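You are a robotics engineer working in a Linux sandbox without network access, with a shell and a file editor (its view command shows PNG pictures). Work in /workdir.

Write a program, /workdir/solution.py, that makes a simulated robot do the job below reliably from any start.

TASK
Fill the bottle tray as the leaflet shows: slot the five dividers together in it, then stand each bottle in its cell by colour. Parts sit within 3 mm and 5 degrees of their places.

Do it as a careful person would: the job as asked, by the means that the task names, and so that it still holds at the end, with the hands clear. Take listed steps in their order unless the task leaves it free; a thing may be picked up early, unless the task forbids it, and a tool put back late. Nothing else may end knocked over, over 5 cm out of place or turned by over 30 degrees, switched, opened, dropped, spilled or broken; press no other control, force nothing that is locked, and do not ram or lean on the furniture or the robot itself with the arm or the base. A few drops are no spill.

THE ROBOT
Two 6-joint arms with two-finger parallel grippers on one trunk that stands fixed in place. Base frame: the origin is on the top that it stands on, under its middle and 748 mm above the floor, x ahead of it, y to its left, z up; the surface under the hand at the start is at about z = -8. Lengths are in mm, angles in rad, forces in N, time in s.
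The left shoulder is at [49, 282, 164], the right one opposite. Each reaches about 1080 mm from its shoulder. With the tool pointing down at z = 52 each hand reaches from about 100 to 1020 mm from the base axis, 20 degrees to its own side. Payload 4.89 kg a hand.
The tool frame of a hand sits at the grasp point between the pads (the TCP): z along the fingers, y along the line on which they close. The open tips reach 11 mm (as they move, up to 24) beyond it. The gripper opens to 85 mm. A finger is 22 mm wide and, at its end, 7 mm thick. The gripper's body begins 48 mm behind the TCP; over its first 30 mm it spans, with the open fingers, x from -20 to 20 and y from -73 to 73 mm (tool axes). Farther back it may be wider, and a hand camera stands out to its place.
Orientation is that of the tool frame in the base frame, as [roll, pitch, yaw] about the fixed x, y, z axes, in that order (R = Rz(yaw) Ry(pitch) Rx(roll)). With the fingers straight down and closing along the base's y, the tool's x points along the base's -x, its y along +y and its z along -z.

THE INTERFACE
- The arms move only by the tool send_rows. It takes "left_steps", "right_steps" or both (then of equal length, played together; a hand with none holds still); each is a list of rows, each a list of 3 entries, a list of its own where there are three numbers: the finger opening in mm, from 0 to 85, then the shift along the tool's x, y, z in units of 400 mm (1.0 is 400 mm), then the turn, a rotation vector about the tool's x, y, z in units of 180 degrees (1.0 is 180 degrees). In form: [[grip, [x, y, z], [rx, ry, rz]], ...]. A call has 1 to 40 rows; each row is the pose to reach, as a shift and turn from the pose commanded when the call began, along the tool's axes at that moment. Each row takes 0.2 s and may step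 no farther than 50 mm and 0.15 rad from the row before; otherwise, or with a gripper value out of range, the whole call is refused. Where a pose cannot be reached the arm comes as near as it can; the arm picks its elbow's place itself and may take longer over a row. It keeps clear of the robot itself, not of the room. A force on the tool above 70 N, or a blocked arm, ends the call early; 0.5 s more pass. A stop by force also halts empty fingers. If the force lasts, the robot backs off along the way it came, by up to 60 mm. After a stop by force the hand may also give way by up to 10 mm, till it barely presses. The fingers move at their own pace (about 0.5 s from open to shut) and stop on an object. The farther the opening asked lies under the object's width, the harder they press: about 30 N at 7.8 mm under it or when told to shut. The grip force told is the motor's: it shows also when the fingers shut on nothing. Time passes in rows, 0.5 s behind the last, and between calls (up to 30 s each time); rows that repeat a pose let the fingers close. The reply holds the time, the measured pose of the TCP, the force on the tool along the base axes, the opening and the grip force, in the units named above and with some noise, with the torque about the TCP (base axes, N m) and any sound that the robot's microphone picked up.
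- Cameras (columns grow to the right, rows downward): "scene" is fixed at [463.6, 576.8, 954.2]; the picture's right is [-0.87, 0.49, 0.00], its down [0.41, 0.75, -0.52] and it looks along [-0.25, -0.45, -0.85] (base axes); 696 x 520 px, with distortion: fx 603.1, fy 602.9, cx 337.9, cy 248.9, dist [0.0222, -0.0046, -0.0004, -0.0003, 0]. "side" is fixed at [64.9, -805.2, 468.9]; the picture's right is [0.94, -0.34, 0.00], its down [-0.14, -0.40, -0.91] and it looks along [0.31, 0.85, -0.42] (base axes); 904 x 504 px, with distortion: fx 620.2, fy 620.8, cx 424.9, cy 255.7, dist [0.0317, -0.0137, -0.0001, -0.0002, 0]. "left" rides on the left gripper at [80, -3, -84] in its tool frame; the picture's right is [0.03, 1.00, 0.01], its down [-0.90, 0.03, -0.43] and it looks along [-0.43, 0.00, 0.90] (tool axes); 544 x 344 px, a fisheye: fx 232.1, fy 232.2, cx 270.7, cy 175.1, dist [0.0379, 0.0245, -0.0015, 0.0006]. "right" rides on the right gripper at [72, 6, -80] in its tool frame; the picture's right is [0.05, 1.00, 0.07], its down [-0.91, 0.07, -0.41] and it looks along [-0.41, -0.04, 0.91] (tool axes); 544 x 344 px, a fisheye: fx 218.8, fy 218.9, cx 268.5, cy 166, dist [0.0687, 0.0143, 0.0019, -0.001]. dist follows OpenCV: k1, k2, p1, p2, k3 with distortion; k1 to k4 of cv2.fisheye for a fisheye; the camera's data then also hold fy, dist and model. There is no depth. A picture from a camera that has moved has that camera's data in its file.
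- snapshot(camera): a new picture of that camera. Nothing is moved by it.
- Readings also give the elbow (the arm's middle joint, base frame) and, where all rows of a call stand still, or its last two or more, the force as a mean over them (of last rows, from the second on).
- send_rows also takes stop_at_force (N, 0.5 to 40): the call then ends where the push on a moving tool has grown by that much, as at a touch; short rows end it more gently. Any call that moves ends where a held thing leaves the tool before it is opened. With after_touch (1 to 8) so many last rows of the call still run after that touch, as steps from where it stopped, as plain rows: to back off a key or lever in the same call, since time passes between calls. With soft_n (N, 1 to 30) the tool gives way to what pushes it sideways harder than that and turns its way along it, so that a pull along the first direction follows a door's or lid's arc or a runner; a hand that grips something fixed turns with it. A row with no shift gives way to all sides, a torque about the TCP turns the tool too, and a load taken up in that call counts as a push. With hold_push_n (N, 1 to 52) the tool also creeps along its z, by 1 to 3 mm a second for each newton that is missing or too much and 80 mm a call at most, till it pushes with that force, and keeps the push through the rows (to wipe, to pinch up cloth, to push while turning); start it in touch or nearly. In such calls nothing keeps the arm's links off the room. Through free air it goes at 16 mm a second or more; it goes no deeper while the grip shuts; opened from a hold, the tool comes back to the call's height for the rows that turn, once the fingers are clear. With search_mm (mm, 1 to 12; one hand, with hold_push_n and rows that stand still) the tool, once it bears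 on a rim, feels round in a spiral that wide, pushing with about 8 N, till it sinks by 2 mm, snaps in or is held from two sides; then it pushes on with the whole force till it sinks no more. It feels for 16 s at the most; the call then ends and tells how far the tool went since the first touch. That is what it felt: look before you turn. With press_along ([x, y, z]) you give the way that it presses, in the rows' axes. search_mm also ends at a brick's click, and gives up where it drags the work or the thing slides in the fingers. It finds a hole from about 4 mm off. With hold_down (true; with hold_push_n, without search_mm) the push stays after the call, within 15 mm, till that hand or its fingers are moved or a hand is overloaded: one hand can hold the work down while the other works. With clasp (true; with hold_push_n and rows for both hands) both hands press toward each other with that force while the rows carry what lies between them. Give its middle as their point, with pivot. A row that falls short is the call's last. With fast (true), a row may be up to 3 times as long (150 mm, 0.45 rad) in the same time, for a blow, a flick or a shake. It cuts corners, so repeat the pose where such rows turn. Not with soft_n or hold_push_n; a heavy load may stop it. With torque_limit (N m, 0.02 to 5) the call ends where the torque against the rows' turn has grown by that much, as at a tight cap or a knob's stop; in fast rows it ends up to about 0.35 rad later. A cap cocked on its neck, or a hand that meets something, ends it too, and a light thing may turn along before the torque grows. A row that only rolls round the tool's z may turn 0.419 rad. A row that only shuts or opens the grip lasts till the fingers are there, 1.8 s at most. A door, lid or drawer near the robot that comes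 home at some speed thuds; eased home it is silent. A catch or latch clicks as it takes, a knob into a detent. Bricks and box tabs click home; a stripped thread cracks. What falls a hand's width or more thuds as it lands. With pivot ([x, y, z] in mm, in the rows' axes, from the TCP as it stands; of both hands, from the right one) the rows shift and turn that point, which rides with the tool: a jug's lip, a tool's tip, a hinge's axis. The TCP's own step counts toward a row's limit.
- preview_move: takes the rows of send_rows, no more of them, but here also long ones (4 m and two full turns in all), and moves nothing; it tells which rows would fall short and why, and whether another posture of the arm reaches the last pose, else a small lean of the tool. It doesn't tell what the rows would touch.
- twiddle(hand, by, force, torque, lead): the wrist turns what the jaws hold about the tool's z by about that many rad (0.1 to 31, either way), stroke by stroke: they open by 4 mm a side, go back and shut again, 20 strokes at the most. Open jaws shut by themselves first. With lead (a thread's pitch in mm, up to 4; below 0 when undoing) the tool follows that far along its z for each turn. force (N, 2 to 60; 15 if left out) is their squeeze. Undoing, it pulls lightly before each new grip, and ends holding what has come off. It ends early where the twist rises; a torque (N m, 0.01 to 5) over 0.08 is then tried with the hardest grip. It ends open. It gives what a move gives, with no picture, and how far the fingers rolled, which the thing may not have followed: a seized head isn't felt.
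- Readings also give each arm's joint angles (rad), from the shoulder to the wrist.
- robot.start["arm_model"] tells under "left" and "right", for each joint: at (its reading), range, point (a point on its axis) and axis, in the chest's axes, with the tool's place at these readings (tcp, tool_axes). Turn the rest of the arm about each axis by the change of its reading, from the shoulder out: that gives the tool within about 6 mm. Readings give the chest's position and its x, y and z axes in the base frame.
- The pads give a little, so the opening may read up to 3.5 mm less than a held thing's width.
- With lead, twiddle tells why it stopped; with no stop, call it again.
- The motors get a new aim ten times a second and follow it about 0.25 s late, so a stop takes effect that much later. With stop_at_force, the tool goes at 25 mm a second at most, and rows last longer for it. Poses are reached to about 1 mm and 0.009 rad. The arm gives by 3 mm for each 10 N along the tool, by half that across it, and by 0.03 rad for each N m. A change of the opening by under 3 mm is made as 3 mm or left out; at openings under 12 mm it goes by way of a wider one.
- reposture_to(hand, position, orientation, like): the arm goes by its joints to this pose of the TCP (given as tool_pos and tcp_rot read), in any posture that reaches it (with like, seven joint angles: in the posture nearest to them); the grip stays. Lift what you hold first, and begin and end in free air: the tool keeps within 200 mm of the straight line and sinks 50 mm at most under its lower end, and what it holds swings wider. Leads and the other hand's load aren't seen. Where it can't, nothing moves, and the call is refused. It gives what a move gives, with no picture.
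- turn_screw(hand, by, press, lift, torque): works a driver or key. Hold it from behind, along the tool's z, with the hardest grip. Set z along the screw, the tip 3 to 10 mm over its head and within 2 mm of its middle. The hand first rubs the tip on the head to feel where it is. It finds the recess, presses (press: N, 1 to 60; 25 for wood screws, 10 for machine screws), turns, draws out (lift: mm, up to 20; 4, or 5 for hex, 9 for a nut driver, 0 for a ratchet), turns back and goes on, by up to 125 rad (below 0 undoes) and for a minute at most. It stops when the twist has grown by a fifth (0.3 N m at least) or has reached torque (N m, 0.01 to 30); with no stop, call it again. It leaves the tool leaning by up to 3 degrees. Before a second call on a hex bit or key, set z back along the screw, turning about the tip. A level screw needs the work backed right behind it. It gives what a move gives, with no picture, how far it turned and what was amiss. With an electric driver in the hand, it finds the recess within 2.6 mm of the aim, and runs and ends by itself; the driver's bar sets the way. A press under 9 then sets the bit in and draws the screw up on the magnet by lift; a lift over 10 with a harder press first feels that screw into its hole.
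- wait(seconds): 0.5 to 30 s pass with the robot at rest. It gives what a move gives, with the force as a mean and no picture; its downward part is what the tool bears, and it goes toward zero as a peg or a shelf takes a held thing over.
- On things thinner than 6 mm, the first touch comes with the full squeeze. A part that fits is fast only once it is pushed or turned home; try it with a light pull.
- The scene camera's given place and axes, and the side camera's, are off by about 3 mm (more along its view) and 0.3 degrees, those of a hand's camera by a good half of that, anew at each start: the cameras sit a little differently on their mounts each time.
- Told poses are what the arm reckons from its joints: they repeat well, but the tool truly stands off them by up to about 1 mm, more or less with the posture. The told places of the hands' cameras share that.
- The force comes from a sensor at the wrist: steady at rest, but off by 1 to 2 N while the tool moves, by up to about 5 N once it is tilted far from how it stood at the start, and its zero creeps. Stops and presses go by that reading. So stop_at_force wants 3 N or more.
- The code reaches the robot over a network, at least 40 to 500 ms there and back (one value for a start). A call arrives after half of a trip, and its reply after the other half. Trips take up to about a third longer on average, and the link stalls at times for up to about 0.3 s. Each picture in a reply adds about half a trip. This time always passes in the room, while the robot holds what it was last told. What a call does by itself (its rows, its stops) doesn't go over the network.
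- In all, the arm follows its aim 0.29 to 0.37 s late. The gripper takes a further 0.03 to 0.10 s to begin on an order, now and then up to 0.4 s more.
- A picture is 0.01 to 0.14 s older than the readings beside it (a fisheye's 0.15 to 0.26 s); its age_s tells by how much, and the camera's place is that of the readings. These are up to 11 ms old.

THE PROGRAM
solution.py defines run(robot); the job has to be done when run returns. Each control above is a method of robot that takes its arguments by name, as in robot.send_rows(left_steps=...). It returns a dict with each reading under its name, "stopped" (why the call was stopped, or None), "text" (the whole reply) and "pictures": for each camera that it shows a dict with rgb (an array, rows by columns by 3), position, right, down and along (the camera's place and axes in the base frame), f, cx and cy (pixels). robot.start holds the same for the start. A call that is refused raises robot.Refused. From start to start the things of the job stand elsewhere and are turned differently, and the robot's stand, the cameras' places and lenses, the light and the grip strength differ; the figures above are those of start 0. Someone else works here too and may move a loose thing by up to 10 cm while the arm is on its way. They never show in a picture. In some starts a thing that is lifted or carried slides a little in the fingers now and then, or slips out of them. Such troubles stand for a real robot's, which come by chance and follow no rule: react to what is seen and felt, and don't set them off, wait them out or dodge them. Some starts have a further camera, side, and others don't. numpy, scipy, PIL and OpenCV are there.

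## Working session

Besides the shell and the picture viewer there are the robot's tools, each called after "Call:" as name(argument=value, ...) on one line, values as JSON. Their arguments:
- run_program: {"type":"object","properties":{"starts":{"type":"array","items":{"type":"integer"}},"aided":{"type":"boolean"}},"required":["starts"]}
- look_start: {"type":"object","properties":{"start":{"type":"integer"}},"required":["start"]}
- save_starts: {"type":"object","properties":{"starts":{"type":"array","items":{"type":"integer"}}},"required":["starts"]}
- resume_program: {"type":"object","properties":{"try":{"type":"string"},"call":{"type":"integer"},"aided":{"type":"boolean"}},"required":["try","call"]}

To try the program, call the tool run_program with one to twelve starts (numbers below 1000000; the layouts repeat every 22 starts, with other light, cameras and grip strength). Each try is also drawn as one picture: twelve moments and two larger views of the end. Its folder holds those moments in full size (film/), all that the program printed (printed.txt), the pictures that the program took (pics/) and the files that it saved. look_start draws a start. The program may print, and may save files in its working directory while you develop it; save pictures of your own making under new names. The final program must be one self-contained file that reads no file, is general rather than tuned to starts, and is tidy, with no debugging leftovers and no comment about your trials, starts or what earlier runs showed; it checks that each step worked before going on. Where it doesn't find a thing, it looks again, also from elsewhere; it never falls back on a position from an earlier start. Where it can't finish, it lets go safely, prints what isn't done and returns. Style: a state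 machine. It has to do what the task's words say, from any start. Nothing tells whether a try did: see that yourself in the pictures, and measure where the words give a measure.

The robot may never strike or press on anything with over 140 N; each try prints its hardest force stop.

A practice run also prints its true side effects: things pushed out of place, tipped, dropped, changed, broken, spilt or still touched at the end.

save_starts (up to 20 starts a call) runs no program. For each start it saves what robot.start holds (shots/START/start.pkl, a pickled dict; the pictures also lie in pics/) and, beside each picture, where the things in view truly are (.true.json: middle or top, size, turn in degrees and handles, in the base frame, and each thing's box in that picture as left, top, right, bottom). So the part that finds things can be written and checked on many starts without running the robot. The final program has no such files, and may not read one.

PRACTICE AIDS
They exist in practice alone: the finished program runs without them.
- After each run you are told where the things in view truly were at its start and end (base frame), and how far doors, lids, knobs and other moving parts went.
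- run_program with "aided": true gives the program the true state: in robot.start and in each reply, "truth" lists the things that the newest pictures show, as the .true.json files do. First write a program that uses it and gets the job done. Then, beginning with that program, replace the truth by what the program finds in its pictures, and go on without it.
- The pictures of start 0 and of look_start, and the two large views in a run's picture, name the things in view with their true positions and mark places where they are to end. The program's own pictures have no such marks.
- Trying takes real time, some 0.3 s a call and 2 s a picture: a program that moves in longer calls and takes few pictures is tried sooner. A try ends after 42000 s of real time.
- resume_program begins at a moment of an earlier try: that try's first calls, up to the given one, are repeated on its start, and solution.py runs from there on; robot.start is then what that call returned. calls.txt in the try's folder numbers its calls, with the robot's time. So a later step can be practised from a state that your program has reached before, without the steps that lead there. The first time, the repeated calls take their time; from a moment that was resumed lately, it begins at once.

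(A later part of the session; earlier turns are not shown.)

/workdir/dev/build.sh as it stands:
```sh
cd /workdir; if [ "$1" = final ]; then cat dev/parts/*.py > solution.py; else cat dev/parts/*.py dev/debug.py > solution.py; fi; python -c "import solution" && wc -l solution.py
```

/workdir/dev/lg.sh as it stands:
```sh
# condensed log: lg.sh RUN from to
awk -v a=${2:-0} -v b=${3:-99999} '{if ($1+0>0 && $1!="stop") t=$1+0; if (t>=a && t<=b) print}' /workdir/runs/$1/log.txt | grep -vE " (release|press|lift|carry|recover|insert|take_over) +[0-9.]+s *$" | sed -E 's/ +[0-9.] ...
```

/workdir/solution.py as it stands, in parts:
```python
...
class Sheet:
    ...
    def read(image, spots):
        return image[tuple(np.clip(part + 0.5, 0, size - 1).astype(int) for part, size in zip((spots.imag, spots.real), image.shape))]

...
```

```bash
cd /workdir/dev && sh build.sh && cat parts/30_view.py parts/40_fit.py
```

```text
2438 solution.py


# ---------------------------------------------------------------------------- pictures

HUES = {"red": 1, "yellow": 45, "green": 129, "blue": 216, "card": 30}
GAMMA = 2.0
FREE_SIGHT = 9000.0


def hsv_of(rgb):
    hsv = cv2.cvtColor(np.ascontiguousarray(rgb, np.float32).reshape(1, -1, 3), cv2.COLOR_RGB2HSV)
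    return np.moveaxis(hsv.reshape(rgb.shape), -1, 0)


def likeness(rgb, colour):
    """How far, from 0 to 1, balanced pixels look like a bottle's colour or like card."""
    hue, saturation, value = hsv_of(rgb)
    if colour == "white":
        return np.clip((0.25 - saturation) / 0.08, 0, 1) * np.clip((value - 0.25) / 0.15, 0, 1)
    off = np.abs((hue - HUES[colour] + 180) % 360 - 180)
    return np.clip((22 - off) / 6, 0, 1) * np.clip((saturation - 0.19) / 0.1, 0, 1) * np.clip(value / 0.06 - 1, 0, 1)


def colour_of(rgb):
    """The bottle colour that is nearest to one balanced pixel."""
    hue, saturation, _ = hsv_of(rgb)
    return "white" if saturation < 0.17 else min(COLOURS[:-1], key=lambda name: abs((hue - HUES[name] + 180) % 360 - 180))


def gripper_outline(opening):
    """Convex pieces that cover the gripper, as clouds of points in the tool frame."""
    tip, pad = tip_reach(opening), opening / 2
    sections = [(11.5, [(pad, tip), (pad + 14, tip - 3), (pad + 14, tip - 40), (pad, tip - 40)]),
                (20, [(pad, tip - 38), (pad + 14, tip - 38), (22, -90), (5, -90)]),
                (15, [(pad + 5, tip - 36), (pad + 29, tip - 42), (72, -75), (20, -90)]),
                (20, [(0, -46), (30, -46), (45, -90), (0, -90)])]
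    pieces = []
    for side, (half, corners) in itertools.product((-1, 1), sections):
        points = np.array([(x, side * y, z) for x in (-half, half) for y, z in corners])
        pieces.append(((points[:, None] + points[None]) / 2).reshape(-1, 3))
    return pieces


class View:
    """A picture with its camera, balanced so that the table reads about 1 in every channel."""

    def __init__(self, camera, picture, mount, table, arm_balls, tool=None, opening=None):
        self.camera, self.lens, self.mount, self.tool = camera, picture, mount, tool
        self.hand = camera in HANDS
        self.told = pose(picture["position"])
        axes = np.array([picture["right"], picture["down"], picture["along"]]).T
        self.told[:3, :3] = Rotation.from_matrix(axes).as_matrix()
        self.rgb = picture["rgb"].astype(np.float32)
        height, width = self.rgb.shape[:2]
        self.sight = np.pad(self.distances_to(arm_balls)[3:-3, 3:-3], 3)
        self.gripper = np.zeros((height, width), np.uint8)
        if self.hand:
            rows, columns = np.indices((height, width))
            self.sight *= np.hypot(columns - picture["cx"], rows - picture["cy"]) < 0.475 * width
            for piece in gripper_outline(opening):
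                hull = cv2.convexHull(self.project(apply(tool, piece)).round().astype(np.int32))
                cv2.fillConvexPoly(self.gripper, hull, 1)
            self.gripper = cv2.erode(cv2.dilate(self.gripper, np.ones((13, 13), np.uint8)), np.ones((9, 9), np.uint8))
        self.rgb /= self.table_colour(table)
        self.light = self.rgb ** GAMMA

    @property
    def frame(self):
        """The camera's pose: the told one, put right by what is known of its mount's error."""
        return self.told @ pose(self.mount[:3], self.mount[3:])

    def detach(self):
        """Gives this view a mount error of its own, to be fitted without changing the camera's."""
        self.told, self.mount = self.frame, np.zeros(6)
        return self.mount

    def project(self, points):
        frame, lens = self.frame, self.lens
        x, y, z = np.moveaxis((points - frame[:3, 3]) @ frame[:3, :3], -1, 0)
        k = np.append(lens.get("dist", []), np.zeros(5))
        if lens.get("model") == "fisheye":
            radius = np.hypot(x, y) + 1e-9
            angle = np.minimum(np.arctan2(radius, z), 1.7)
            scale = angle * np.polyval([k[3], k[2], k[1], k[0], 1], angle ** 2) / radius
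            u, v = x * scale, y * scale
        else:
            depth = np.maximum(z, 0.7 * np.hypot(x, y) + 1e-6)
            x, y = x / depth, y / depth
            square = x * x + y * y
            scale = np.polyval([k[4], k[1], k[0], 1], square)
            u = x * scale + 2 * k[2] * x * y + k[3] * (square + 2 * x * x)
            v = y * scale + 2 * k[3] * x * y + k[2] * (square + 2 * y * y)
        return np.stack([lens["f"] * u + lens["cx"], lens.get("fy", lens["f"]) * v + lens["cy"]], -1) - 0.5

    @staticmethod
    def sample(image, pixels):
        """An image's values at a two-dimensional array of pixel positions."""
        pixels = pixels.astype(np.float32)
        return cv2.remap(image, pixels[..., 0], pixels[..., 1], cv2.INTER_LINEAR, borderMode=cv2.BORDER_REPLICATE)

    def distances_to(self, balls):
        """For each pixel, how far the camera sees till it meets one of the balls."""
        distances = np.full(self.rgb.shape[:2], FREE_SIGHT, np.float32)
        angles, eye = np.linspace(0, 2 * np.pi, 17)[:, None], self.told[:3, 3]
        for *centre, radius in sorted(balls, key=lambda ball: -np.linalg.norm(ball[:3] - eye)):
            ray = unit(centre - eye)
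            if ray @ self.told[:3, 2] > (0.0 if self.hand else 0.5):
                across = unit(np.cross(ray, self.told[:3, 0]))
                rim = centre + radius * (np.cos(angles) * across + np.sin(angles) * np.cross(ray, across))
                cv2.fillPoly(distances, [self.project(rim).round().astype(np.int32)], float(ray @ (centre - eye) - radius / 2))
        return distances

    def shows(self, points, pixels=None):
        """Which points lie in the picture and behind neither an arm nor the camera's own gripper."""
        pixels = (self.project(points) if pixels is None else pixels).round().astype(int)
        columns = np.clip(pixels[..., 0], 0, self.sight.shape[1] - 1)
        rows = np.clip(pixels[..., 1], 0, self.sight.shape[0] - 1)
        shown = np.linalg.norm(points - self.told[:3, 3], axis=-1) < self.sight[rows, columns]
        if self.hand:
            shown &= (self.gripper[rows, columns] == 0) | ((points - self.tool[:3, 3]) @ self.tool[:3, 0] > 11)
        return shown

    def sees(self, points, boxes=(), balls=()):
        """Which points the picture shows with no arm, box or ball in front of them."""
        eye = self.frame[:3, 3]
        seen = self.shows(points)
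        lengths = np.linalg.norm(points - eye, axis=1)
        every = np.vstack([np.zeros((0, 4)), *balls])
        along = unit(points - eye) @ (every[:, :3] - eye).T
        aside = dot(every[:, :3] - eye, every[:, :3] - eye) - along ** 2
        seen &= ~((aside < every[:, 3] ** 2) & (along > 0) & (along < lengths[:, None])).any(1)
        for frame, half in boxes:
            origin = (eye - frame[:3, 3]) @ frame[:3, :3]
            rays = (points - eye) @ frame[:3, :3] + 1e-9
            ends = np.stack([(-half - origin) / rays, (half - origin) / rays])
            enter, leave = ends.min(0).max(1), np.minimum(ends.max(0).min(1), 1)
            seen &= (leave - np.maximum(enter, 0)) * lengths < 0.3
        return seen

    def table_colour(self, table):
        eye, along = self.told[:3, 3], self.told[:3, 2]
        centre = eye if self.hand else eye + along * (table - eye[2]) / min(along[2], -0.2)
        xs, ys = np.meshgrid(np.arange(80, 520, 20), centre[1] + np.arange(-260, 261, 20))
        points = np.stack([xs.ravel(), ys.ravel(), np.full(xs.size, table)], -1)
        points = points[self.sees(points)]
        smooth = cv2.blur(self.rgb, (5, 5))
        colours = self.sample(smooth, self.project(points)[None])[0] if len(points) > 30 else smooth[self.sight == FREE_SIGHT][::50]
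        colours = colours[colours.sum(1) >= 0.6 * np.median(colours.sum(1))] + 1
        tints = np.log(colours[:, ::2] / colours[:, 1:2])
        alike = np.linalg.norm(tints[:, None] - tints[None], axis=-1) < 0.05
        votes = alike.sum(1) / (1 + (np.linalg.norm(tints, axis=1) / 0.25) ** 4)
        return np.median(colours[alike[np.argmax(votes)]], axis=0)


# ---------------------------------------------------------------------------- fitting shapes to edges

OUTLINE, LIT = 0.0, 1.0
MOUNT_DOUBT = np.array([1.5, 1.5, 2.0, 0.003, 0.003, 0.003])
PROFILE_STEP = 0.5
FLAT = 0.88


def edge(a, b, outward, sort=OUTLINE, step=4.0):
    """Samples along a straight edge: point, direction, the way out of its face, and its sort."""
    a, b = np.array(a, float), np.array(b, float)
    count = max(1, round(np.linalg.norm(b - a) / step))
    points = a + (np.arange(count)[:, None] + 0.5) / count * (b - a)
    return np.hstack([points, np.tile([*unit(b - a), *outward, sort], (count, 1))])


def box_outline(size, eye, step=4.0):
    """The edges at which a box stands out from what is behind it, as seen from the eye."""
    half, centre = size / 2, Z * size[2] / 2
    facing = lambda axis, side: side * (eye - centre)[axis] > half[axis]
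    rows = [np.zeros((0, 10))]
    for (a, b, c), side_a, side_b in itertools.product(((0, 1, 2), (1, 2, 0), (2, 0, 1)), (-1, 1), (-1, 1)):
        if facing(a, side_a) != facing(b, side_b):
            out = side_a * np.eye(3)[a] + side_b * np.eye(3)[b]
            reach = np.eye(3)[c] * max(half[c] - 3, 0.5)
            middle = centre + out * half
            rows.append(edge(middle - reach, middle + reach, out, OUTLINE, step if half[c] > 3 else 0.3))
    return np.vstack(rows)


def tray_edges(eye):
    rows = [box_outline(np.array(SIZES["tray"]), eye, 8.0)]
    rows[0] = rows[0][(rows[0][:, 2] > 1) & (rows[0][:, 2] < TRAY_HEIGHT - 1)]
    for (along, out, grooves), side in itertools.product(((X, Y, GROOVES), (Y, X, (0.0,))), (-1, 1)):
        outer = Z * TRAY_HEIGHT + side * out * (TRAY_HALF @ out[:2])
        inner = Z * TRAY_HEIGHT + side * out * (TRAY_INNER @ out[:2])
        reach = along * (TRAY_HALF @ along[:2] - 2)
        rows.append(edge(outer - reach, outer + reach, side * out, LIT))
        end = TRAY_INNER @ along[:2]
        marks = [-end] + [g + s * GROOVE_MOUTH for g in grooves for s in (-1, 1)] + [end]
        rows += [edge(inner + along * (a + 2), inner + along * (b - 2), -side * out, LIT)
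                 for a, b in zip(marks[::2], marks[1::2])]
        for groove, way in itertools.product(grooves, (-1, 1)):
            lip = inner + along * (groove - way * GROOVE_MOUTH)
            if way * (lip - eye) @ along > 0.3 * (eye - lip)[2]:
                rows.append(edge(lip + side * out, lip + side * out * 4, way * along, LIT, 0.75))
    return np.vstack(rows)


def divider_edges(thing, eye):
    """A divider's outline and slots; upright, also the lit strip of its top edge; lying, those of its lit face."""
    half, thick, height = thing.size[0] / 2, thing.size[1] / 2, thing.size[2]
    outline = box_outline(thing.size, eye)
    slots = SLOTS[thing.kind]
    mouth = height if thing.kind == "long" else 0.0
    at_slot = (np.abs(outline[:, :1] - slots).min(1) < 6) & (np.abs(outline[:, 2] - mouth) < 1)
    chamfer = (np.abs(outline[:, 0]) > half - 1) * np.clip(1 - outline[:, 2] / 7, 0, 1)
    outline[:, 0] -= np.sign(outline[:, 0]) * 2.5 * chamfer
    rows = [outline[~at_slot]]
    if abs(unit(eye - Z * height / 2)[1]) > 0.6:
        low, high = sorted((abs(mouth - 7), abs(mouth - SLOT_DEPTH + 2)))
        for slot, side in itertools.product(slots, (-1, 1)):
            x = slot + 3 * side
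            y = thick * np.sign(eye[1]) * np.sign(side * (eye[0] - x))
            if abs(eye[0] - x) < 0.7 * abs(eye[1]):
                rows.append(edge((x, y, low), (x, y, high), -side * X))
    if eye[2] > height and thing.tilt < 0.7:
        rows[0] = rows[0][rows[0][:, 2] < height - 1]
        marks = [-half] + [g + s * GROOVE_MOUTH for g in slots for s in (-1, 1) if mouth] + [half]
        for a, b in zip(marks[::2], marks[1::2]):
            rows += [edge((a + 2, s * thick, height), (b - 2, s * thick, height), s * Y, LIT) for s in (-1, 1)]
            rows += [edge((x, -0.5, height), (x, 0.5, height), s * X, LIT, 0.3) for x, s in ((a, -1), (b, 1))]
    rows = np.vstack(rows)
    if thing.at[2, 1] * np.sign(eye[1]) > FLAT:
        rows = rows[rows[:, 4] == 0]
        rows[:, [1, 7]] = thick * np.sign(eye[1]), 0
    return rows


def bottle_edges(eye, colour):
    """The rim of the cap, the flanks of cap and body, and the near arcs of label and foot."""
    bearing, distance = np.arctan2(eye[1], eye[0]), np.hypot(eye[0], eye[1]) + 1e-6
    rows = []
    arcs = [(CAP_RADIUS - 0.35, BOTTLE_HEIGHT, np.pi, 28), (BOTTLE_RADIUS - 1.3, 3.0, 1.1, 8)]
    if colour != "white":
        arcs.append((BOTTLE_RADIUS, 50.0, 1.1, 10))
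    for radius, z, span, count in arcs:
        angles = bearing + span * (2 * (np.arange(count) + 0.5) / count - 1)
        out = np.stack([np.cos(angles), np.sin(angles), 0 * angles], -1)
        flank_seen, from_above = out @ eye > radius + 0.1 * abs(eye[2] - z), eye[2] > z
        if z == BOTTLE_HEIGHT:
            keep, way_out = flank_seen | from_above, out if from_above else Z + 0 * out
        else:
            keep, way_out = flank_seen, 0 * out - Z
        rows.append(np.hstack([radius * out + Z * z, np.cross(Z, out), way_out, 0 * out[:, :1]])[keep])
    flanks = [(CAP_RADIUS, z, 0.0) for z in (87, 91, 95, 99)]
    flanks += [(BOTTLE_RADIUS, z, 0.0) for z in (range(8, 63, 6) if colour == "white" else (8, 12, 16, 53, 57, 61))]
    flanks += [(BOTTLE_RADIUS * np.cos(a), 64 + 19 * np.sin(a), a) for a in np.arange(0.1, 1.0, 0.08)]
    for (radius, z, slope), side in itertools.product(flanks, (-1, 1)):
        graze = (radius - (eye[2] - z) * np.tan(slope)) / distance
        if abs(graze) < 0.75:
            angle = bearing + side * np.arccos(graze)
            out = np.array([np.cos(angle), np.sin(angle), 0])
            point, normal = radius * out + Z * z, out * np.cos(slope) + Z * np.sin(slope)
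            rows.append([[*point, *unit(np.cross(normal, eye - point)), *normal, OUTLINE]])
    return np.vstack(rows)


def edges_of(thing, eye):
    """A thing's edge samples in its own frame, for an eye given in the base frame."""
    eye = apply(inverse(thing.at), eye)
    if thing.kind == "tray":
        return tray_edges(eye)
    if thing.kind == "bottle":
        return bottle_edges(eye, thing.colour)
    if thing.kind == "leaflet":
        return box_outline(thing.size, eye, 12.0)
    return divider_edges(thing, eye)


def screens(thing, others):
    """The boxes and balls that may hide a thing's edges, the tray's own walls among them."""
    boxes, balls = thing.boxes() if thing.kind == "tray" else [], []
    for other in others:
        if other is thing:
            continue
        if other.kind == "bottle":
            balls.append(other.balls() + [0, 0, 0, 2])
        else:
            boxes += [(frame, half + (other.kind != "tray") * np.array([1, 1.5, 0])) for frame, half in other.boxes()]
    return boxes, balls


def skew_rows(points, gradients):
    """How far points move along their gradients for a small shift and turn of their frame."""
    return np.hstack([gradients, np.cross(points, gradients)])


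class Profiles:
    """How strong an edge each of a thing's visible edge samples finds at each offset across it."""

    def __init__(self, thing, view, others, reach):
        frame = view.frame
        rows = edges_of(thing, frame[:3, 3])
        end_on = np.abs(dot(rows[:, 3:6], unit(rows[:, :3] - apply(inverse(thing.at), frame[:3, 3])))) > 0.93
        rows = rows[view.sees(apply(thing.at, rows[:, :3]), *screens(thing, others)) & ~end_on]
        points = apply(thing.at, rows[:, :3])
        pixels = view.project(points)
        slopes = np.stack([view.project(points + axis) - pixels for axis in np.eye(3)], -1)
        along, outward = (np.einsum("nij,nj->ni", slopes, rows[:, k:k + 3] @ thing.at[:3, :3].T) for k in (3, 6))
        across = unit(along)[:, ::-1] * [1, -1]
        across *= np.where(dot(across, outward) < 0, -1, 1)[:, None]
        gradients = np.einsum("nij,ni->nj", slopes, across)
        self.view, self.count = view, len(rows)
        self.pixels, self.across = pixels, across
        self.by_thing = skew_rows(rows[:, :3], gradients @ thing.at[:3, :3])
        self.by_mount = -skew_rows(apply(inverse(frame), points), gradients @ frame[:3, :3])
        self.strength = np.zeros((0, int(2 * reach / PROFILE_STEP) + 1))
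        if not self.count:
            return
        offsets = np.arange(-reach - 2, reach + 2.1, PROFILE_STEP)
        grid = pixels[:, None] + offsets[:, None] * across[:, None]
        light = np.mean([view.sample(view.light, grid + by * unit(along)[:, None]) for by in (-1.2, 0, 1.2)], 0)
        light = ndimage.gaussian_filter1d(light, 1.2, axis=1)
        colours = light ** (1 / GAMMA)
        bright = ndimage.maximum_filter1d(colours, 13, axis=1)[:, 4:-4] + 0.02
        change = np.linalg.norm((light[:, 5:-3] - light[:, 3:-5]) / (GAMMA * (0.8 * bright) ** (GAMMA - 1)), axis=-1)
        self.strength = change / (bright.max(-1) + 0.3) * self.fitting(thing, rows, colours[:, 1:-7], colours[:, 7:-1])

    @staticmethod
    def fitting(thing, rows, inside, outside):
        """How well the colours on the two sides suit an edge of this thing, from 0 to 1."""
        if thing.kind == "leaflet":
            return likeness(inside, "white") * (inside.sum(-1) > 2)
        if thing.colour == "white":
            return likeness(inside, "white")
        hue = np.radians(HUES[thing.colour or "card"])
        tint = np.cos(hue - np.radians([0, 120, 240]))
        depth_in, depth_out = (side @ tint / (side.max(-1) + 0.1) for side in (inside, outside))
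        suits = np.clip(depth_in / (0.3 if thing.colour else 0.12) - 0.4, 0, 1)
        lit = (inside - outside) @ [1, 0, -0.7] > 0
        return suits * np.where(rows[:, 9:] == LIT, lit, depth_in > depth_out - (0.2 if thing.colour else 0.1))


class Fit:
    """Moves a thing's pose onto the edges in the views.

    doubt is how far off the pose may be: shifts along and turns about the thing's own axes,
    about the point pivot. With mounts, the cameras' mount errors are fitted as well.
    support is the share of the visible edge samples that then lie on an edge, count their number;
    end_support is that share among the samples that tell where the thing is along its length.
    """

    def __init__(self, thing, views, others, doubt, pivot=(0, 0, 0), reach=8.0, mounts=None):
        self.thing, self.views, self.others, self.mounts = thing, views, others, mounts or {}
        self.start, self.pivot = thing.at, pose(pivot)
        self.doubt = np.concatenate([np.array(doubt) + 1e-7] + [MOUNT_DOUBT * (1 if camera in HANDS else 2) for camera in self.mounts])
        self.state = np.concatenate([np.zeros(6)] + list(self.mounts.values()))
        self.support = self.end_support = self.count = 0
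        for span in (reach, 4.0, 3.0):
            if not self.improve(span, search=span == reach):
                break

    @property
    def merit(self):
        """The support, less for a fit that rests on few samples."""
        return self.support * self.count / (self.count + 40)

    def holds(self, support=0.55, count=25):
        return self.support >= support and self.count >= count

    def linearise(self, reach):
        """The samples' edge strengths, how the samples move with the state, and their weights."""
        self.profiles = [Profiles(self.thing, view, self.others, reach) for view in self.views]
        slopes = []
        for p in self.profiles:
            own = p.by_thing.copy()
            own[:, 3:] -= np.cross(self.pivot[:3, 3], own[:, :3])
            slopes.append(np.hstack([own] + [p.by_mount * (p.view.camera == camera) for camera in self.mounts]))
        trust = [np.full(p.count, 1.0 if p.view.hand else 0.2) for p in self.profiles]
        return np.vstack([p.strength for p in self.profiles]), np.vstack(slopes), np.concatenate(trust)

    @staticmethod
    def lengthwise(slopes, trust):
        """Each sample's share in telling where the thing is along its length."""
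        weights = trust * slopes[:, 0] ** 2
        return weights / (weights.sum() + 0.1)

    def best_guess(self, strength, slopes, trust, reach):
        """The step, out of many within the doubt, that puts most samples near edges."""
        near = ndimage.gaussian_filter1d(np.tanh(strength / 0.12), 1.0, axis=1)
        chance = np.random.default_rng(0)
        step = np.zeros(len(self.state))
        weights = trust + 0.4 * trust.sum() * self.lengthwise(slopes, trust)
        for scale in (1.0, 0.4, 0.15):
            guesses = np.tile(step, (250, 1))
            guesses[1:, :6] += scale * self.doubt[:6] * chance.normal(size=(249, 6))
            columns = np.round((guesses @ slopes.T + reach) / PROFILE_STEP).astype(int)
            within = (columns >= 0) & (columns < near.shape[1])
            scores = (near[np.arange(len(near)), columns * within] * within) @ weights
            step = guesses[np.argmax(scores - 0.3 * ((guesses / self.doubt) ** 2).sum(1))]
        return step

    def improve(self, reach, search):
        strength, slopes, trust = self.linearise(reach)
        self.count = len(strength)
        if self.count < 6:
            self.support = self.end_support = 0
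            return False
        left, middle, right = strength[:, :-2], strength[:, 1:-1], strength[:, 2:]
        peaks = np.where((middle >= left) & (middle > right), middle, 0)
        places = (np.arange(1, middle.shape[1] + 1) * PROFILE_STEP - reach
                  + PROFILE_STEP * np.clip((right - left) / (2 * np.abs(2 * middle - left - right) + 1e-9), -0.5, 0.5))
        step = self.best_guess(strength, slopes, trust, reach) if search else np.zeros(len(self.state))
        samples = np.arange(self.count)
        for width in (2.0, 1.5, 1.2, 1.0, 0.8, 0.8):
            off = places - (slopes @ step)[:, None]
            chosen = np.argmax(peaks * np.exp(-0.5 * (off / (width + 0.5)) ** 2), axis=1)
            found, off = peaks[samples, chosen], off[samples, chosen]
            weights = 4 * trust * np.tanh(found / 0.08) ** 2 / (1 + (off / width) ** 2) ** 2
            normal = slopes.T @ (weights[:, None] * slopes) + np.diag(self.doubt ** -2.0)
            step = np.linalg.solve(normal, slopes.T @ (weights * places[samples, chosen]) - self.state / self.doubt ** 2)
        self.state = self.state + step
        hits = (found > 0.035) & (np.abs(off) < 1.3)
        self.support, self.end_support = np.average(hits, weights=trust), hits @ self.lengthwise(slopes, trust)
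        self.thing.at = self.start @ self.pivot @ pose(self.state[:3], self.state[3:6]) @ inverse(self.pivot)
        for k, mount in enumerate(self.mounts.values()):
            mount[:] = self.state[6 + 6 * k:12 + 6 * k]
        return True
```

Call:
run_program(starts=[151,173,185], aided=true)

```text
start 151: the program ran to its end; ended at 365 s after 230 calls; force stops 0; side effects: none; picture: runs/031_start151/film.png
truly, at the start (base frame, mm): bottle tray middle [207.0, 91.0, 18.0], turned -87.0 degrees; long divider middle [240.0, 369.0, 30.0], turned 33.0 degrees; short divider middle [201.0, 429.0, 38.0], turned -147.0 degrees; short divider middle [220.0, 399.0, 38.0], turned -147.0 degrees; short divider middle [259.0, 338.0, 38.0], turned -147.0 degrees; short divider middle [278.0, 308.0, 38.0], turned -147.0 degrees; floor polish bottle middle [336.0, -77.0, 47.0], turned 3.0 degrees; floor polish bottle middle [397.0, -158.0, 47.0], turned 26.0 degrees; lemon oil bottle middle [275.0, -245.0, 47.0], turned 85.0 degrees; lemon oil bottle middle [66.0, -120.0, 47.0], turned 7.0 degrees; pine wash bottle middle [223.0, -290.0, 47.0], turned -5.0 degrees; pine wash bottle middle [255.0, -146.0, 47.0], turned 138.0 degrees; rinse aid bottle middle [342.0, -334.0, 47.0], turned -150.0 degrees; rinse aid bottle middle [436.0, -222.0, 47.0], turned 168.0 degrees; silver dip bottle middle [362.0, 34.0, 47.0], turned 69.0 degrees; silver dip bottle middle [339.0, -184.0, 47.0], turned 2.0 degrees
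truly, at the end (base frame, mm): bottle tray middle [208.0, 91.0, 18.0], turned -87.0 degrees; long divider middle [208.0, 91.0, 26.0], turned 93.0 degrees; short divider middle [204.0, 163.0, 34.0], turned 3.0 degrees; short divider middle [206.0, 115.0, 34.0], turned -177.0 degrees; short divider middle [209.0, 67.0, 34.0], turned -177.0 degrees; short divider middle [212.0, 19.0, 34.0], turned -177.0 degrees; floor polish bottle middle [336.0, -77.0, 47.0], turned 3.0 degrees; floor polish bottle middle [397.0, -158.0, 47.0], turned 26.0 degrees; lemon oil bottle middle [275.0, -245.0, 47.0], turned 85.0 degrees; lemon oil bottle middle [66.0, -120.0, 47.0], turned 7.0 degrees; pine wash bottle middle [223.0, -290.0, 47.0], turned -5.0 degrees; pine wash bottle middle [255.0, -146.0, 47.0], turned 138.0 degrees; rinse aid bottle middle [342.0, -334.0, 47.0], turned -150.0 degrees; rinse aid bottle middle [436.0, -222.0, 47.0], turned 168.0 degrees; silver dip bottle middle [362.0, 34.0, 47.0], turned 69.0 degrees; silver dip bottle middle [339.0, -184.0, 47.0], turned 2.0 degrees
Not in place: red bottle, yellow bottle, green bottle, blue bottle, white bottle, red bottle, yellow bottle, green bottle, blue bottle, white bottle

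start 173: the program ran to its end; ended at 401 s after 268 calls; force stops 0; side effects: none; picture: runs/031_start173/film.png
truly, at the start (base frame, mm): bottle tray middle [207.0, 91.0, 18.0], turned -87.0 degrees; long divider middle [240.0, 369.0, 30.0], turned 33.0 degrees; short divider middle [201.0, 429.0, 38.0], turned -147.0 degrees; short divider middle [220.0, 399.0, 38.0], turned -147.0 degrees; short divider middle [259.0, 338.0, 38.0], turned -147.0 degrees; short divider middle [278.0, 308.0, 38.0], turned -147.0 degrees; floor polish bottle middle [336.0, -77.0, 47.0], turned 3.0 degrees; floor polish bottle middle [397.0, -158.0, 47.0], turned 26.0 degrees; lemon oil bottle middle [275.0, -245.0, 47.0], turned 85.0 degrees; lemon oil bottle middle [66.0, -120.0, 47.0], turned 7.0 degrees; pine wash bottle middle [223.0, -290.0, 47.0], turned -5.0 degrees; pine wash bottle middle [255.0, -146.0, 47.0], turned 138.0 degrees; rinse aid bottle middle [342.0, -334.0, 47.0], turned -150.0 degrees; rinse aid bottle middle [436.0, -222.0, 47.0], turned 168.0 degrees; silver dip bottle middle [362.0, 34.0, 47.0], turned 69.0 degrees; silver dip bottle middle [339.0, -184.0, 47.0], turned 2.0 degrees
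truly, at the end (base frame, mm): bottle tray middle [207.0, 91.0, 18.0], turned -87.0 degrees; long divider middle [207.0, 91.0, 26.0], turned 93.0 degrees; short divider middle [203.0, 163.0, 34.0], turned 3.0 degrees; short divider middle [206.0, 115.0, 34.0], turned -177.0 degrees; short divider middle [208.0, 67.0, 34.0], turned -177.0 degrees; short divider middle [211.0, 19.0, 34.0], turned -177.0 degrees; floor polish bottle middle [336.0, -77.0, 47.0], turned 3.0 degrees; floor polish bottle middle [397.0, -158.0, 47.0], turned 26.0 degrees; lemon oil bottle middle [275.0, -245.0, 47.0], turned 85.0 degrees; lemon oil bottle middle [66.0, -120.0, 47.0], turned 7.0 degrees; pine wash bottle middle [223.0, -290.0, 47.0], turned -5.0 degrees; pine wash bottle middle [255.0, -146.0, 47.0], turned 138.0 degrees; rinse aid bottle middle [342.0, -334.0, 47.0], turned -150.0 degrees; rinse aid bottle middle [436.0, -222.0, 47.0], turned 168.0 degrees; silver dip bottle middle [362.0, 34.0, 47.0], turned 69.0 degrees; silver dip bottle middle [339.0, -184.0, 47.0], turned 2.0 degrees
lift: stopped in row 8 (left hand): the held thing left the tool; the commanded pose is now the measured one
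Not in place: red bottle, yellow bottle, green bottle, blue bottle, white bottle, red bottle, yellow bottle, green bottle, blue bottle, white bottle

start 185: the program ran to its end; ended at 361 s after 276 calls; force stops 0; side effects: none; picture: runs/031_start185/film.png
truly, at the start (base frame, mm): bottle tray middle [298.0, 1070.0, 17.0], turned 45.0 degrees; long divider middle [320.0, 1359.0, 29.0], turned 1.0 degrees; short divider middle [318.0, 1431.0, 37.0], turned -179.0 degrees; short divider middle [319.0, 1395.0, 37.0], turned 2.0 degrees; short divider middle [320.0, 1323.0, 37.0], turned -179.0 degrees; short divider middle [321.0, 1287.0, 37.0], turned -179.0 degrees; floor polish bottle middle [185.0, 850.0, 46.0], turned -162.0 degrees; floor polish bottle middle [123.0, 945.0, 46.0], turned -175.0 degrees; lemon oil bottle middle [304.0, 930.0, 46.0], turned 5.0 degrees; lemon oil bottle middle [271.0, 762.0, 46.0], turned 6.0 degrees; pine wash bottle middle [380.0, 839.0, 46.0], turned -82.0 degrees; pine wash bottle middle [68.0, 846.0, 46.0], turned -4.0 degrees; rinse aid bottle middle [160.0, 676.0, 46.0], turned 162.0 degrees; rinse aid bottle middle [217.0, 923.0, 46.0], turned 45.0 degrees; silver dip bottle middle [433.0, 888.0, 46.0], turned 12.0 degrees; silver dip bottle middle [252.0, 684.0, 46.0], turned -178.0 degrees
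truly, at the end (base frame, mm): bottle tray middle [294.0, 1072.0, 17.0], turned 45.0 degrees; long divider middle [294.0, 1073.0, 25.0], turned 44.0 degrees; short divider middle [243.0, 1022.0, 33.0], turned 135.0 degrees; short divider middle [277.0, 1056.0, 33.0], turned -46.0 degrees; short divider middle [311.0, 1090.0, 33.0], turned 134.0 degrees; short divider middle [345.0, 1123.0, 33.0], turned 134.0 degrees; floor polish bottle middle [185.0, 850.0, 46.0], turned -162.0 degrees; floor polish bottle middle [123.0, 945.0, 46.0], turned -175.0 degrees; lemon oil bottle middle [304.0, 930.0, 46.0], turned 5.0 degrees; lemon oil bottle middle [271.0, 762.0, 46.0], turned 6.0 degrees; pine wash bottle middle [380.0, 839.0, 46.0], turned -82.0 degrees; pine wash bottle middle [68.0, 846.0, 46.0], turned -4.0 degrees; rinse aid bottle middle [160.0, 676.0, 46.0], turned 162.0 degrees; rinse aid bottle middle [217.0, 923.0, 46.0], turned 45.0 degrees; silver dip bottle middle [433.0, 888.0, 46.0], turned 12.0 degrees; silver dip bottle middle [252.0, 684.0, 46.0], turned -178.0 degrees
approach: the short divider is not where it was
Not in place: red bottle, yellow bottle, green bottle, blue bottle, white bottle, red bottle, yellow bottle, green bottle, blue bottle, white bottle
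```

```bash
cd /workdir/dev && sh lg.sh 031_start185 | grep -v "^ stop"; cat parts/50_find.py
```

```text
inject {'until': 5}
 19 0 survey miss [] []
 43 7 feel miss [] []
 54 8 calibrate miss [] []
 54 11 choose long at [ 319.3 1358.9 29.1] by left w4 p[48. 46.] dir[-0.5 -0. -0.9] cost 24.0 skew0.13 
 65 11 approach err[-0. 0.5 0.1] tilt 0.0/0 0.94/1.00/159 d[ 0.7 0.5 0. -0. -0. -0.1]
 73 12 grasp 
 83 12 show err[-0.3 -0.4 -0.5] tilt 0.5/0 0.81/0.70/371 d[1.9 0.2 0.3 0.2 0.4 0.2]
 86 15 align err[ 0.1 0.1 -0.1] tilt 0.5/0 0.75/0.58/339 d[-0.1 0.2 0.1 -0. -0. 0.2] n6 - 
 99 21 check off [ 0.3 -0.3] 0.96/1.00/171 true err[-0. -0.3 0.1] tilt 0.0/0
 99 22 choose short at [ 322.6 1287. 37.1] by left w4 p[20. 58.] dir[-0.3 -0. -1. ] cost 9.7 
 !! approach: the short is not where it was
 103 22 approach err[-1.4 6. 0.1] tilt 0.0/4 0.40/0.34/95 d[-5.1 -3.2 -0. 0. 0. -0.3]
 118 23 search miss [('short', None)] [] leads [([ 323.7, 1281.1, 37.5])]
 140 29 examine miss [] [('short', ([ 323.9, 1281.2, 37.1]), 'err[-0.1 0.2 0.1] tilt 3.8/4')]
 140 34 examine miss [] [('short', ([ 323.9, 1281.2, 37.1]), '')]
 140 34 choose 
 158 34 inspect miss [] [('short', ([ 323.9, 1281.2, 37.1]), 'err[-0.1 0.2 0.1] tilt 3.8/4')]
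 158 37 choose short at [ 323.9 1281.2 37.1] by left w4 p[20. 58.] dir[ 0.3 -0. -1. ] cost 14.6 
 162 37 approach err[-0.1 0.2 0.1] tilt 3.8/4 1.00/0.99/57 d[ 1.5 0.2 1. -0.2 -1.5 0.1]
 169 38 grasp 
 183 38 show err[ 1.5 0. -0. ] tilt 1.2/0 0.84/0.96/207 d[ 0.1 0.1 0.5 0.1 -1.2 0.2]
 186 41 align err[ 1.3 -1.2 -0.4] tilt 0.4/1 0.87/0.98/192 d[ 0. 0. 0. 0. -0. 0.1] n6 - 
 205 47 check off [-0.4 0.7] 0.98/0.99/54 true err[ 0.3 -0.8 0.1] tilt 0.0/1
 205 48 choose short at [ 320.7 1319.8 37.1] by left w4 p[20. 58.] dir[ 0.7 -0. -0.7] cost 20.8 
 210 48 approach err[-0.1 -0.3 0.1] tilt 0.0/0 1.00/0.98/47 d[ 0.1 -1.1 -0. 0. 0. -0.2]
 218 49 grasp 
 233 49 show err[-0.4 -0.3 0.4] tilt 0.4/0 0.94/0.98/180 d[ 0.6 0. -0.6 -0.1 0.2 0.2]
 236 52 align err[-0. -0.2 -0.4] tilt 0.2/0 0.97/0.99/115 d[ 0. -0.2 0. 0. 0. -0. ] n6 - 
 255 58 check off [0.4 0.5] 1.00/0.97/51 true err[-0.1 -0.2 0.1] tilt 0.0/0
 255 59 choose short at [ 316.7 1391.8 37.1] by left w4 p[20. 58.] dir[-0.5 -0. -0.9] cost 15.7 skew0.29 
 262 59 approach err[ 1. -0.1 0.1] tilt 0.0/0 0.90/0.16/93 d[ 0.2 -1. -0. -0. 0. 1.4]
 270 60 grasp 
 286 60 show err[1.3 0.2 0.3] tilt 5.5/4 0.89/0.89/231 d[ 6.3 0.1 4.8 0. -5.4 0. ]
 289 63 align err[ 1. -1. 0.2] tilt 0.4/2 0.88/0.87/166 d[-0. 0.1 0. 0.1 0. -0.1] n6 - 
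 309 69 check off [-0.9 0.5] 1.00/0.99/66 true err[-0. -0.6 0.1] tilt 0.0/1
 309 70 choose short at [ 313.8 1427. 37.1] by left w4 p[20. 58.] dir[-0.5 -0. -0.9] cost 14.9 skew0.44 
 314 70 approach err[-1.7 2.3 0.1] tilt 0.0/4 0.77/0.82/94 d[-0.8 -2.6 0. -0. -0. 0.1]
 322 71 grasp 
 337 71 show err[0.7 0.5 0.1] tilt 0.8/0 0.88/0.82/229 d[-2.4 0.2 -0.2 0.1 -0.5 0.2]
 339 74 align err[0.5 0.1 0.8] tilt 0.3/1 0.85/0.28/168 d[ 0. 0.1 0. -0.3 0. -0.2] n6 - 
 359 80 check off [-0.7 0.4] 1.00/0.99/66 true err[-0.3 0. 0.1] tilt 0.0/1
 !! Not in place: red bottle, yellow bottle, green bottle, blue bottle, white bottle, red bottle, yellow bottle, green bottle, blue bottle, white bottle
 361 81 finish 


# ---------------------------------------------------------------------------- finding things

class Level:
    """What the views agree on in a level plane: which way edges run, and the colours there."""

    STEP = 2.0

    def __init__(self, views, area, height):
        (x0, y0), (x1, y1) = area
        xs, ys = np.meshgrid(np.arange(x0, x1, self.STEP), np.arange(y0, y1, self.STEP))
        self.points = np.stack([xs, ys, np.full(xs.shape, height)], -1)
        edges, rgb, card, total = 0, 0, 0, 0.05
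        for view in views:
            pixels = view.project(self.points)
            rays = self.points - view.frame[:3, 3]
            distance = np.linalg.norm(rays, axis=-1)
            shown = cv2.erode(view.shows(self.points, pixels).astype(np.uint8), np.ones((3, 3), np.uint8))
            detail = np.minimum(self.STEP * view.lens["f"] / distance, 1.5) * np.maximum(-rays[..., 2] / distance, 0)
            weight = (shown * detail).astype(np.float32)
            image = cv2.GaussianBlur(view.sample(view.rgb, pixels), (0, 0), 0.6)
            slope = (cv2.Scharr(image, -1, 1, 0) + 1j * cv2.Scharr(image, -1, 0, 1)) / 32
            doubled = (slope ** 2).sum(-1) / (image.max(-1) + 0.3) ** 2
            edges = edges + weight * doubled / (np.abs(doubled) + 0.03 ** 2)
            rgb = rgb + weight[..., None] * image
            card = card + weight * likeness(image, "card")
            total = total + weight
        self.edges, self.rgb, self.card = edges / total, rgb / total[..., None], card / total

    def offsets(self, reach):
        """A template's offsets from its middle, as complex numbers."""
        steps = np.arange(-int(reach / self.STEP) - 1, int(reach / self.STEP) + 2) * self.STEP
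        return steps + 1j * steps[:, None]

    @staticmethod
    def match(image, kernel):
        return cv2.filter2D(np.ascontiguousarray(image), -1, kernel, borderType=cv2.BORDER_CONSTANT)

    def edge_match(self, weights, normals):
        """How well edges with these normals show under the template, at every spot."""
        kernel = weights * normals ** 2 / np.maximum(weights, 0).sum()
        return self.match(self.edges.real, kernel.real) + self.match(self.edges.imag, kernel.imag)

    def caps(self):
        at = self.offsets(CAP_RADIUS + 4)
        return self.edge_match(np.exp(-0.5 * ((np.abs(at) - CAP_RADIUS) / 1.2) ** 2), at / (np.abs(at) + 1e-9))

    def tray_rims(self, yaw):
        heading = np.exp(1j * yaw)
        at = self.offsets(np.hypot(*TRAY_HALF) + 4) / heading
        beyond = np.stack([np.abs(at.real), np.abs(at.imag)], -1) - (TRAY_HALF + TRAY_INNER) / 2
        off, ends = np.abs(beyond.max(-1)), beyond[..., 0] > beyond[..., 1]
        rim = self.edge_match(np.exp(-0.5 * ((off - 4.5) / 1.5) ** 2) * (1 + ends), heading * np.where(ends, 1, 1j))
        return rim * self.match(self.card, (off < 3) / (off < 3).sum())

    def lines(self, yaw, length, of_card=True):
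        """Straight edges that are this long and no longer."""
        heading = np.exp(1j * yaw)
        at = self.offsets(length / 2 + 22) / heading
        strip = np.exp(-0.5 * (at.imag / 2.0) ** 2)
        within, past = strip * (np.abs(at.real) < length / 2), strip * (np.abs(np.abs(at.real) - length / 2 - 12) < 9)
        score = self.edge_match(within - past, heading * 1j)
        return score * self.match(self.card, within / within.sum()) if of_card else score

    def peaks(self, score_at, yaws, least, apart, most):
        """The best spots over all these yaws, best first: each one's pose and colour."""
        best, turns = np.zeros((2,) + self.card.shape, np.float32)
        for yaw in yaws:
            score = score_at(yaw)
            turns[score > best] = yaw
            best = np.maximum(best, score)
        spots = np.argwhere((best == ndimage.maximum_filter(best, int(apart / self.STEP) | 1)) & (best > least))
        spots = sorted(map(tuple, spots), key=lambda spot: -best[spot])[:most]
        rgb = cv2.blur(self.rgb, (5, 5))
        return [(pose(self.points[spot], Z * turns[spot]), colour_of(rgb[spot])) for spot in spots]


HALF_TURN = np.radians(np.arange(0, 180, 3))


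def find_tray(views, area, table, contents):
    """The tray's pose, or None; contents(pose) gives the things that may then hide its edges."""
    level = Level(views, area, table + TRAY_HEIGHT)
    for at, _ in level.peaks(level.tray_rims, HALF_TURN, 0.05, 30, 6):
        tray = Thing("tray", raised(at, -TRAY_HEIGHT))
        if Fit(tray, views, contents(tray.at), (2, 2, 3, 0, 0, 0.02), reach=6).holds(0.6, 60):
            return tray.at
    return None


def find_standing(kind, views, area, table):
    """Likely upright bottles on the table or dividers in their rack, the likeliest first."""
    size = SIZES[kind]
    level = Level(views, area, table + size[2] + (0 if kind == "bottle" else RACK_FLOOR))
    if kind == "bottle":
        spots = level.peaks(lambda _: level.caps(), [0], 0.3, 40, 18)
    else:
        spots = level.peaks(lambda yaw: level.lines(yaw, size[0]), HALF_TURN, 0.2, 30, 14)
    return [Thing(kind, raised(at, -size[2]), colour if kind == "bottle" else None) for at, colour in spots]


def find_leaflet(views, area, table, others):
    level = Level(views, area, table + LEAFLET_FOOT)
    yaws = np.radians(np.arange(-120, -59, 2))
    for at, _ in level.peaks(lambda yaw: level.lines(yaw, SIZES["leaflet"][0], False), yaws, 0.1, 40, 14):
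        leaflet = Thing("leaflet", at @ pose(turn=-X * LEAFLET_LEAN))
        if Fit(leaflet, views, others, (12, 2, 2, 0.01, 0, 0.015), reach=14).holds(0.7, 60):
            return leaflet
    return None


def read_leaflet(leaflet, views, others):
    """The cells' colours in the leaflet's view from above, back row first; None unless all are clear."""
    dots = apply(leaflet.at, LEAFLET_DOTS)
    votes = np.zeros((len(dots), len(COLOURS)))
    for view in views:
        rays = view.frame[:3, 3] - dots
        clearness = view.sees(dots, *screens(leaflet, others)) * np.maximum(-rays @ leaflet.at[:3, 1], 0) / dot(rays, rays)
        for k, rgb in enumerate(view.sample(cv2.blur(view.rgb, (3, 3)), view.project(dots)[None])[0]):
            votes[k, COLOURS.index(colour_of(rgb))] += clearness[k] ** 2
    colours = [COLOURS[k] for k in votes.argmax(1)]
    return colours if votes.max(1).all() and sorted(colours) == sorted(2 * COLOURS) else None
```

```bash
cd /workdir && sh dev/build.sh final && python - <<'E'
import ast,re,collections
s=open('solution.py').read(); t=ast.parse(s); words=collections.Counter(re.findall(r'\w+',s))
for n in ast.walk(t):
    if isinstance(n,(ast.FunctionDef,ast.ClassDef)) and words[n.name]<2: print('unused def',n.name)
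    if isinstance(n,ast.Name) and isinstance(n.ctx,ast.Store) and words[n.id]<2: print('unused name',n.id)
loads={n.attr for n in ast.walk(t) if isinstance(n,ast.Attribute) and isinstance(n.ctx,ast.Load)}
print({n.attr for n in ast.walk(t) if isinstance(n,ast.Attribute) and isinstance(n.ctx,ast.Store)}-loads)
for f in ast.walk(t):
    if isinstance(f,ast.FunctionDef):
        st={n.id for n in ast.walk(f) if isinstance(n,ast.Name) and isinstance(n.ctx,ast.Store)}|{a.arg for a in f.args.args}; ld={n.id for n in ast.walk(f) if isinstance(n,ast.Name) and isinstance(n.ctx,ast.Load)}
        if st-ld-{'_','self'}: print(f.name,st-ld)
print(max(map(len,s.split('\n'))), sum(len(l)>130 for l in s.split('\n')))
E
```

```text
2348 solution.py
{'pixels', 'across'}
slot_evidence {'length'}
148 21
```

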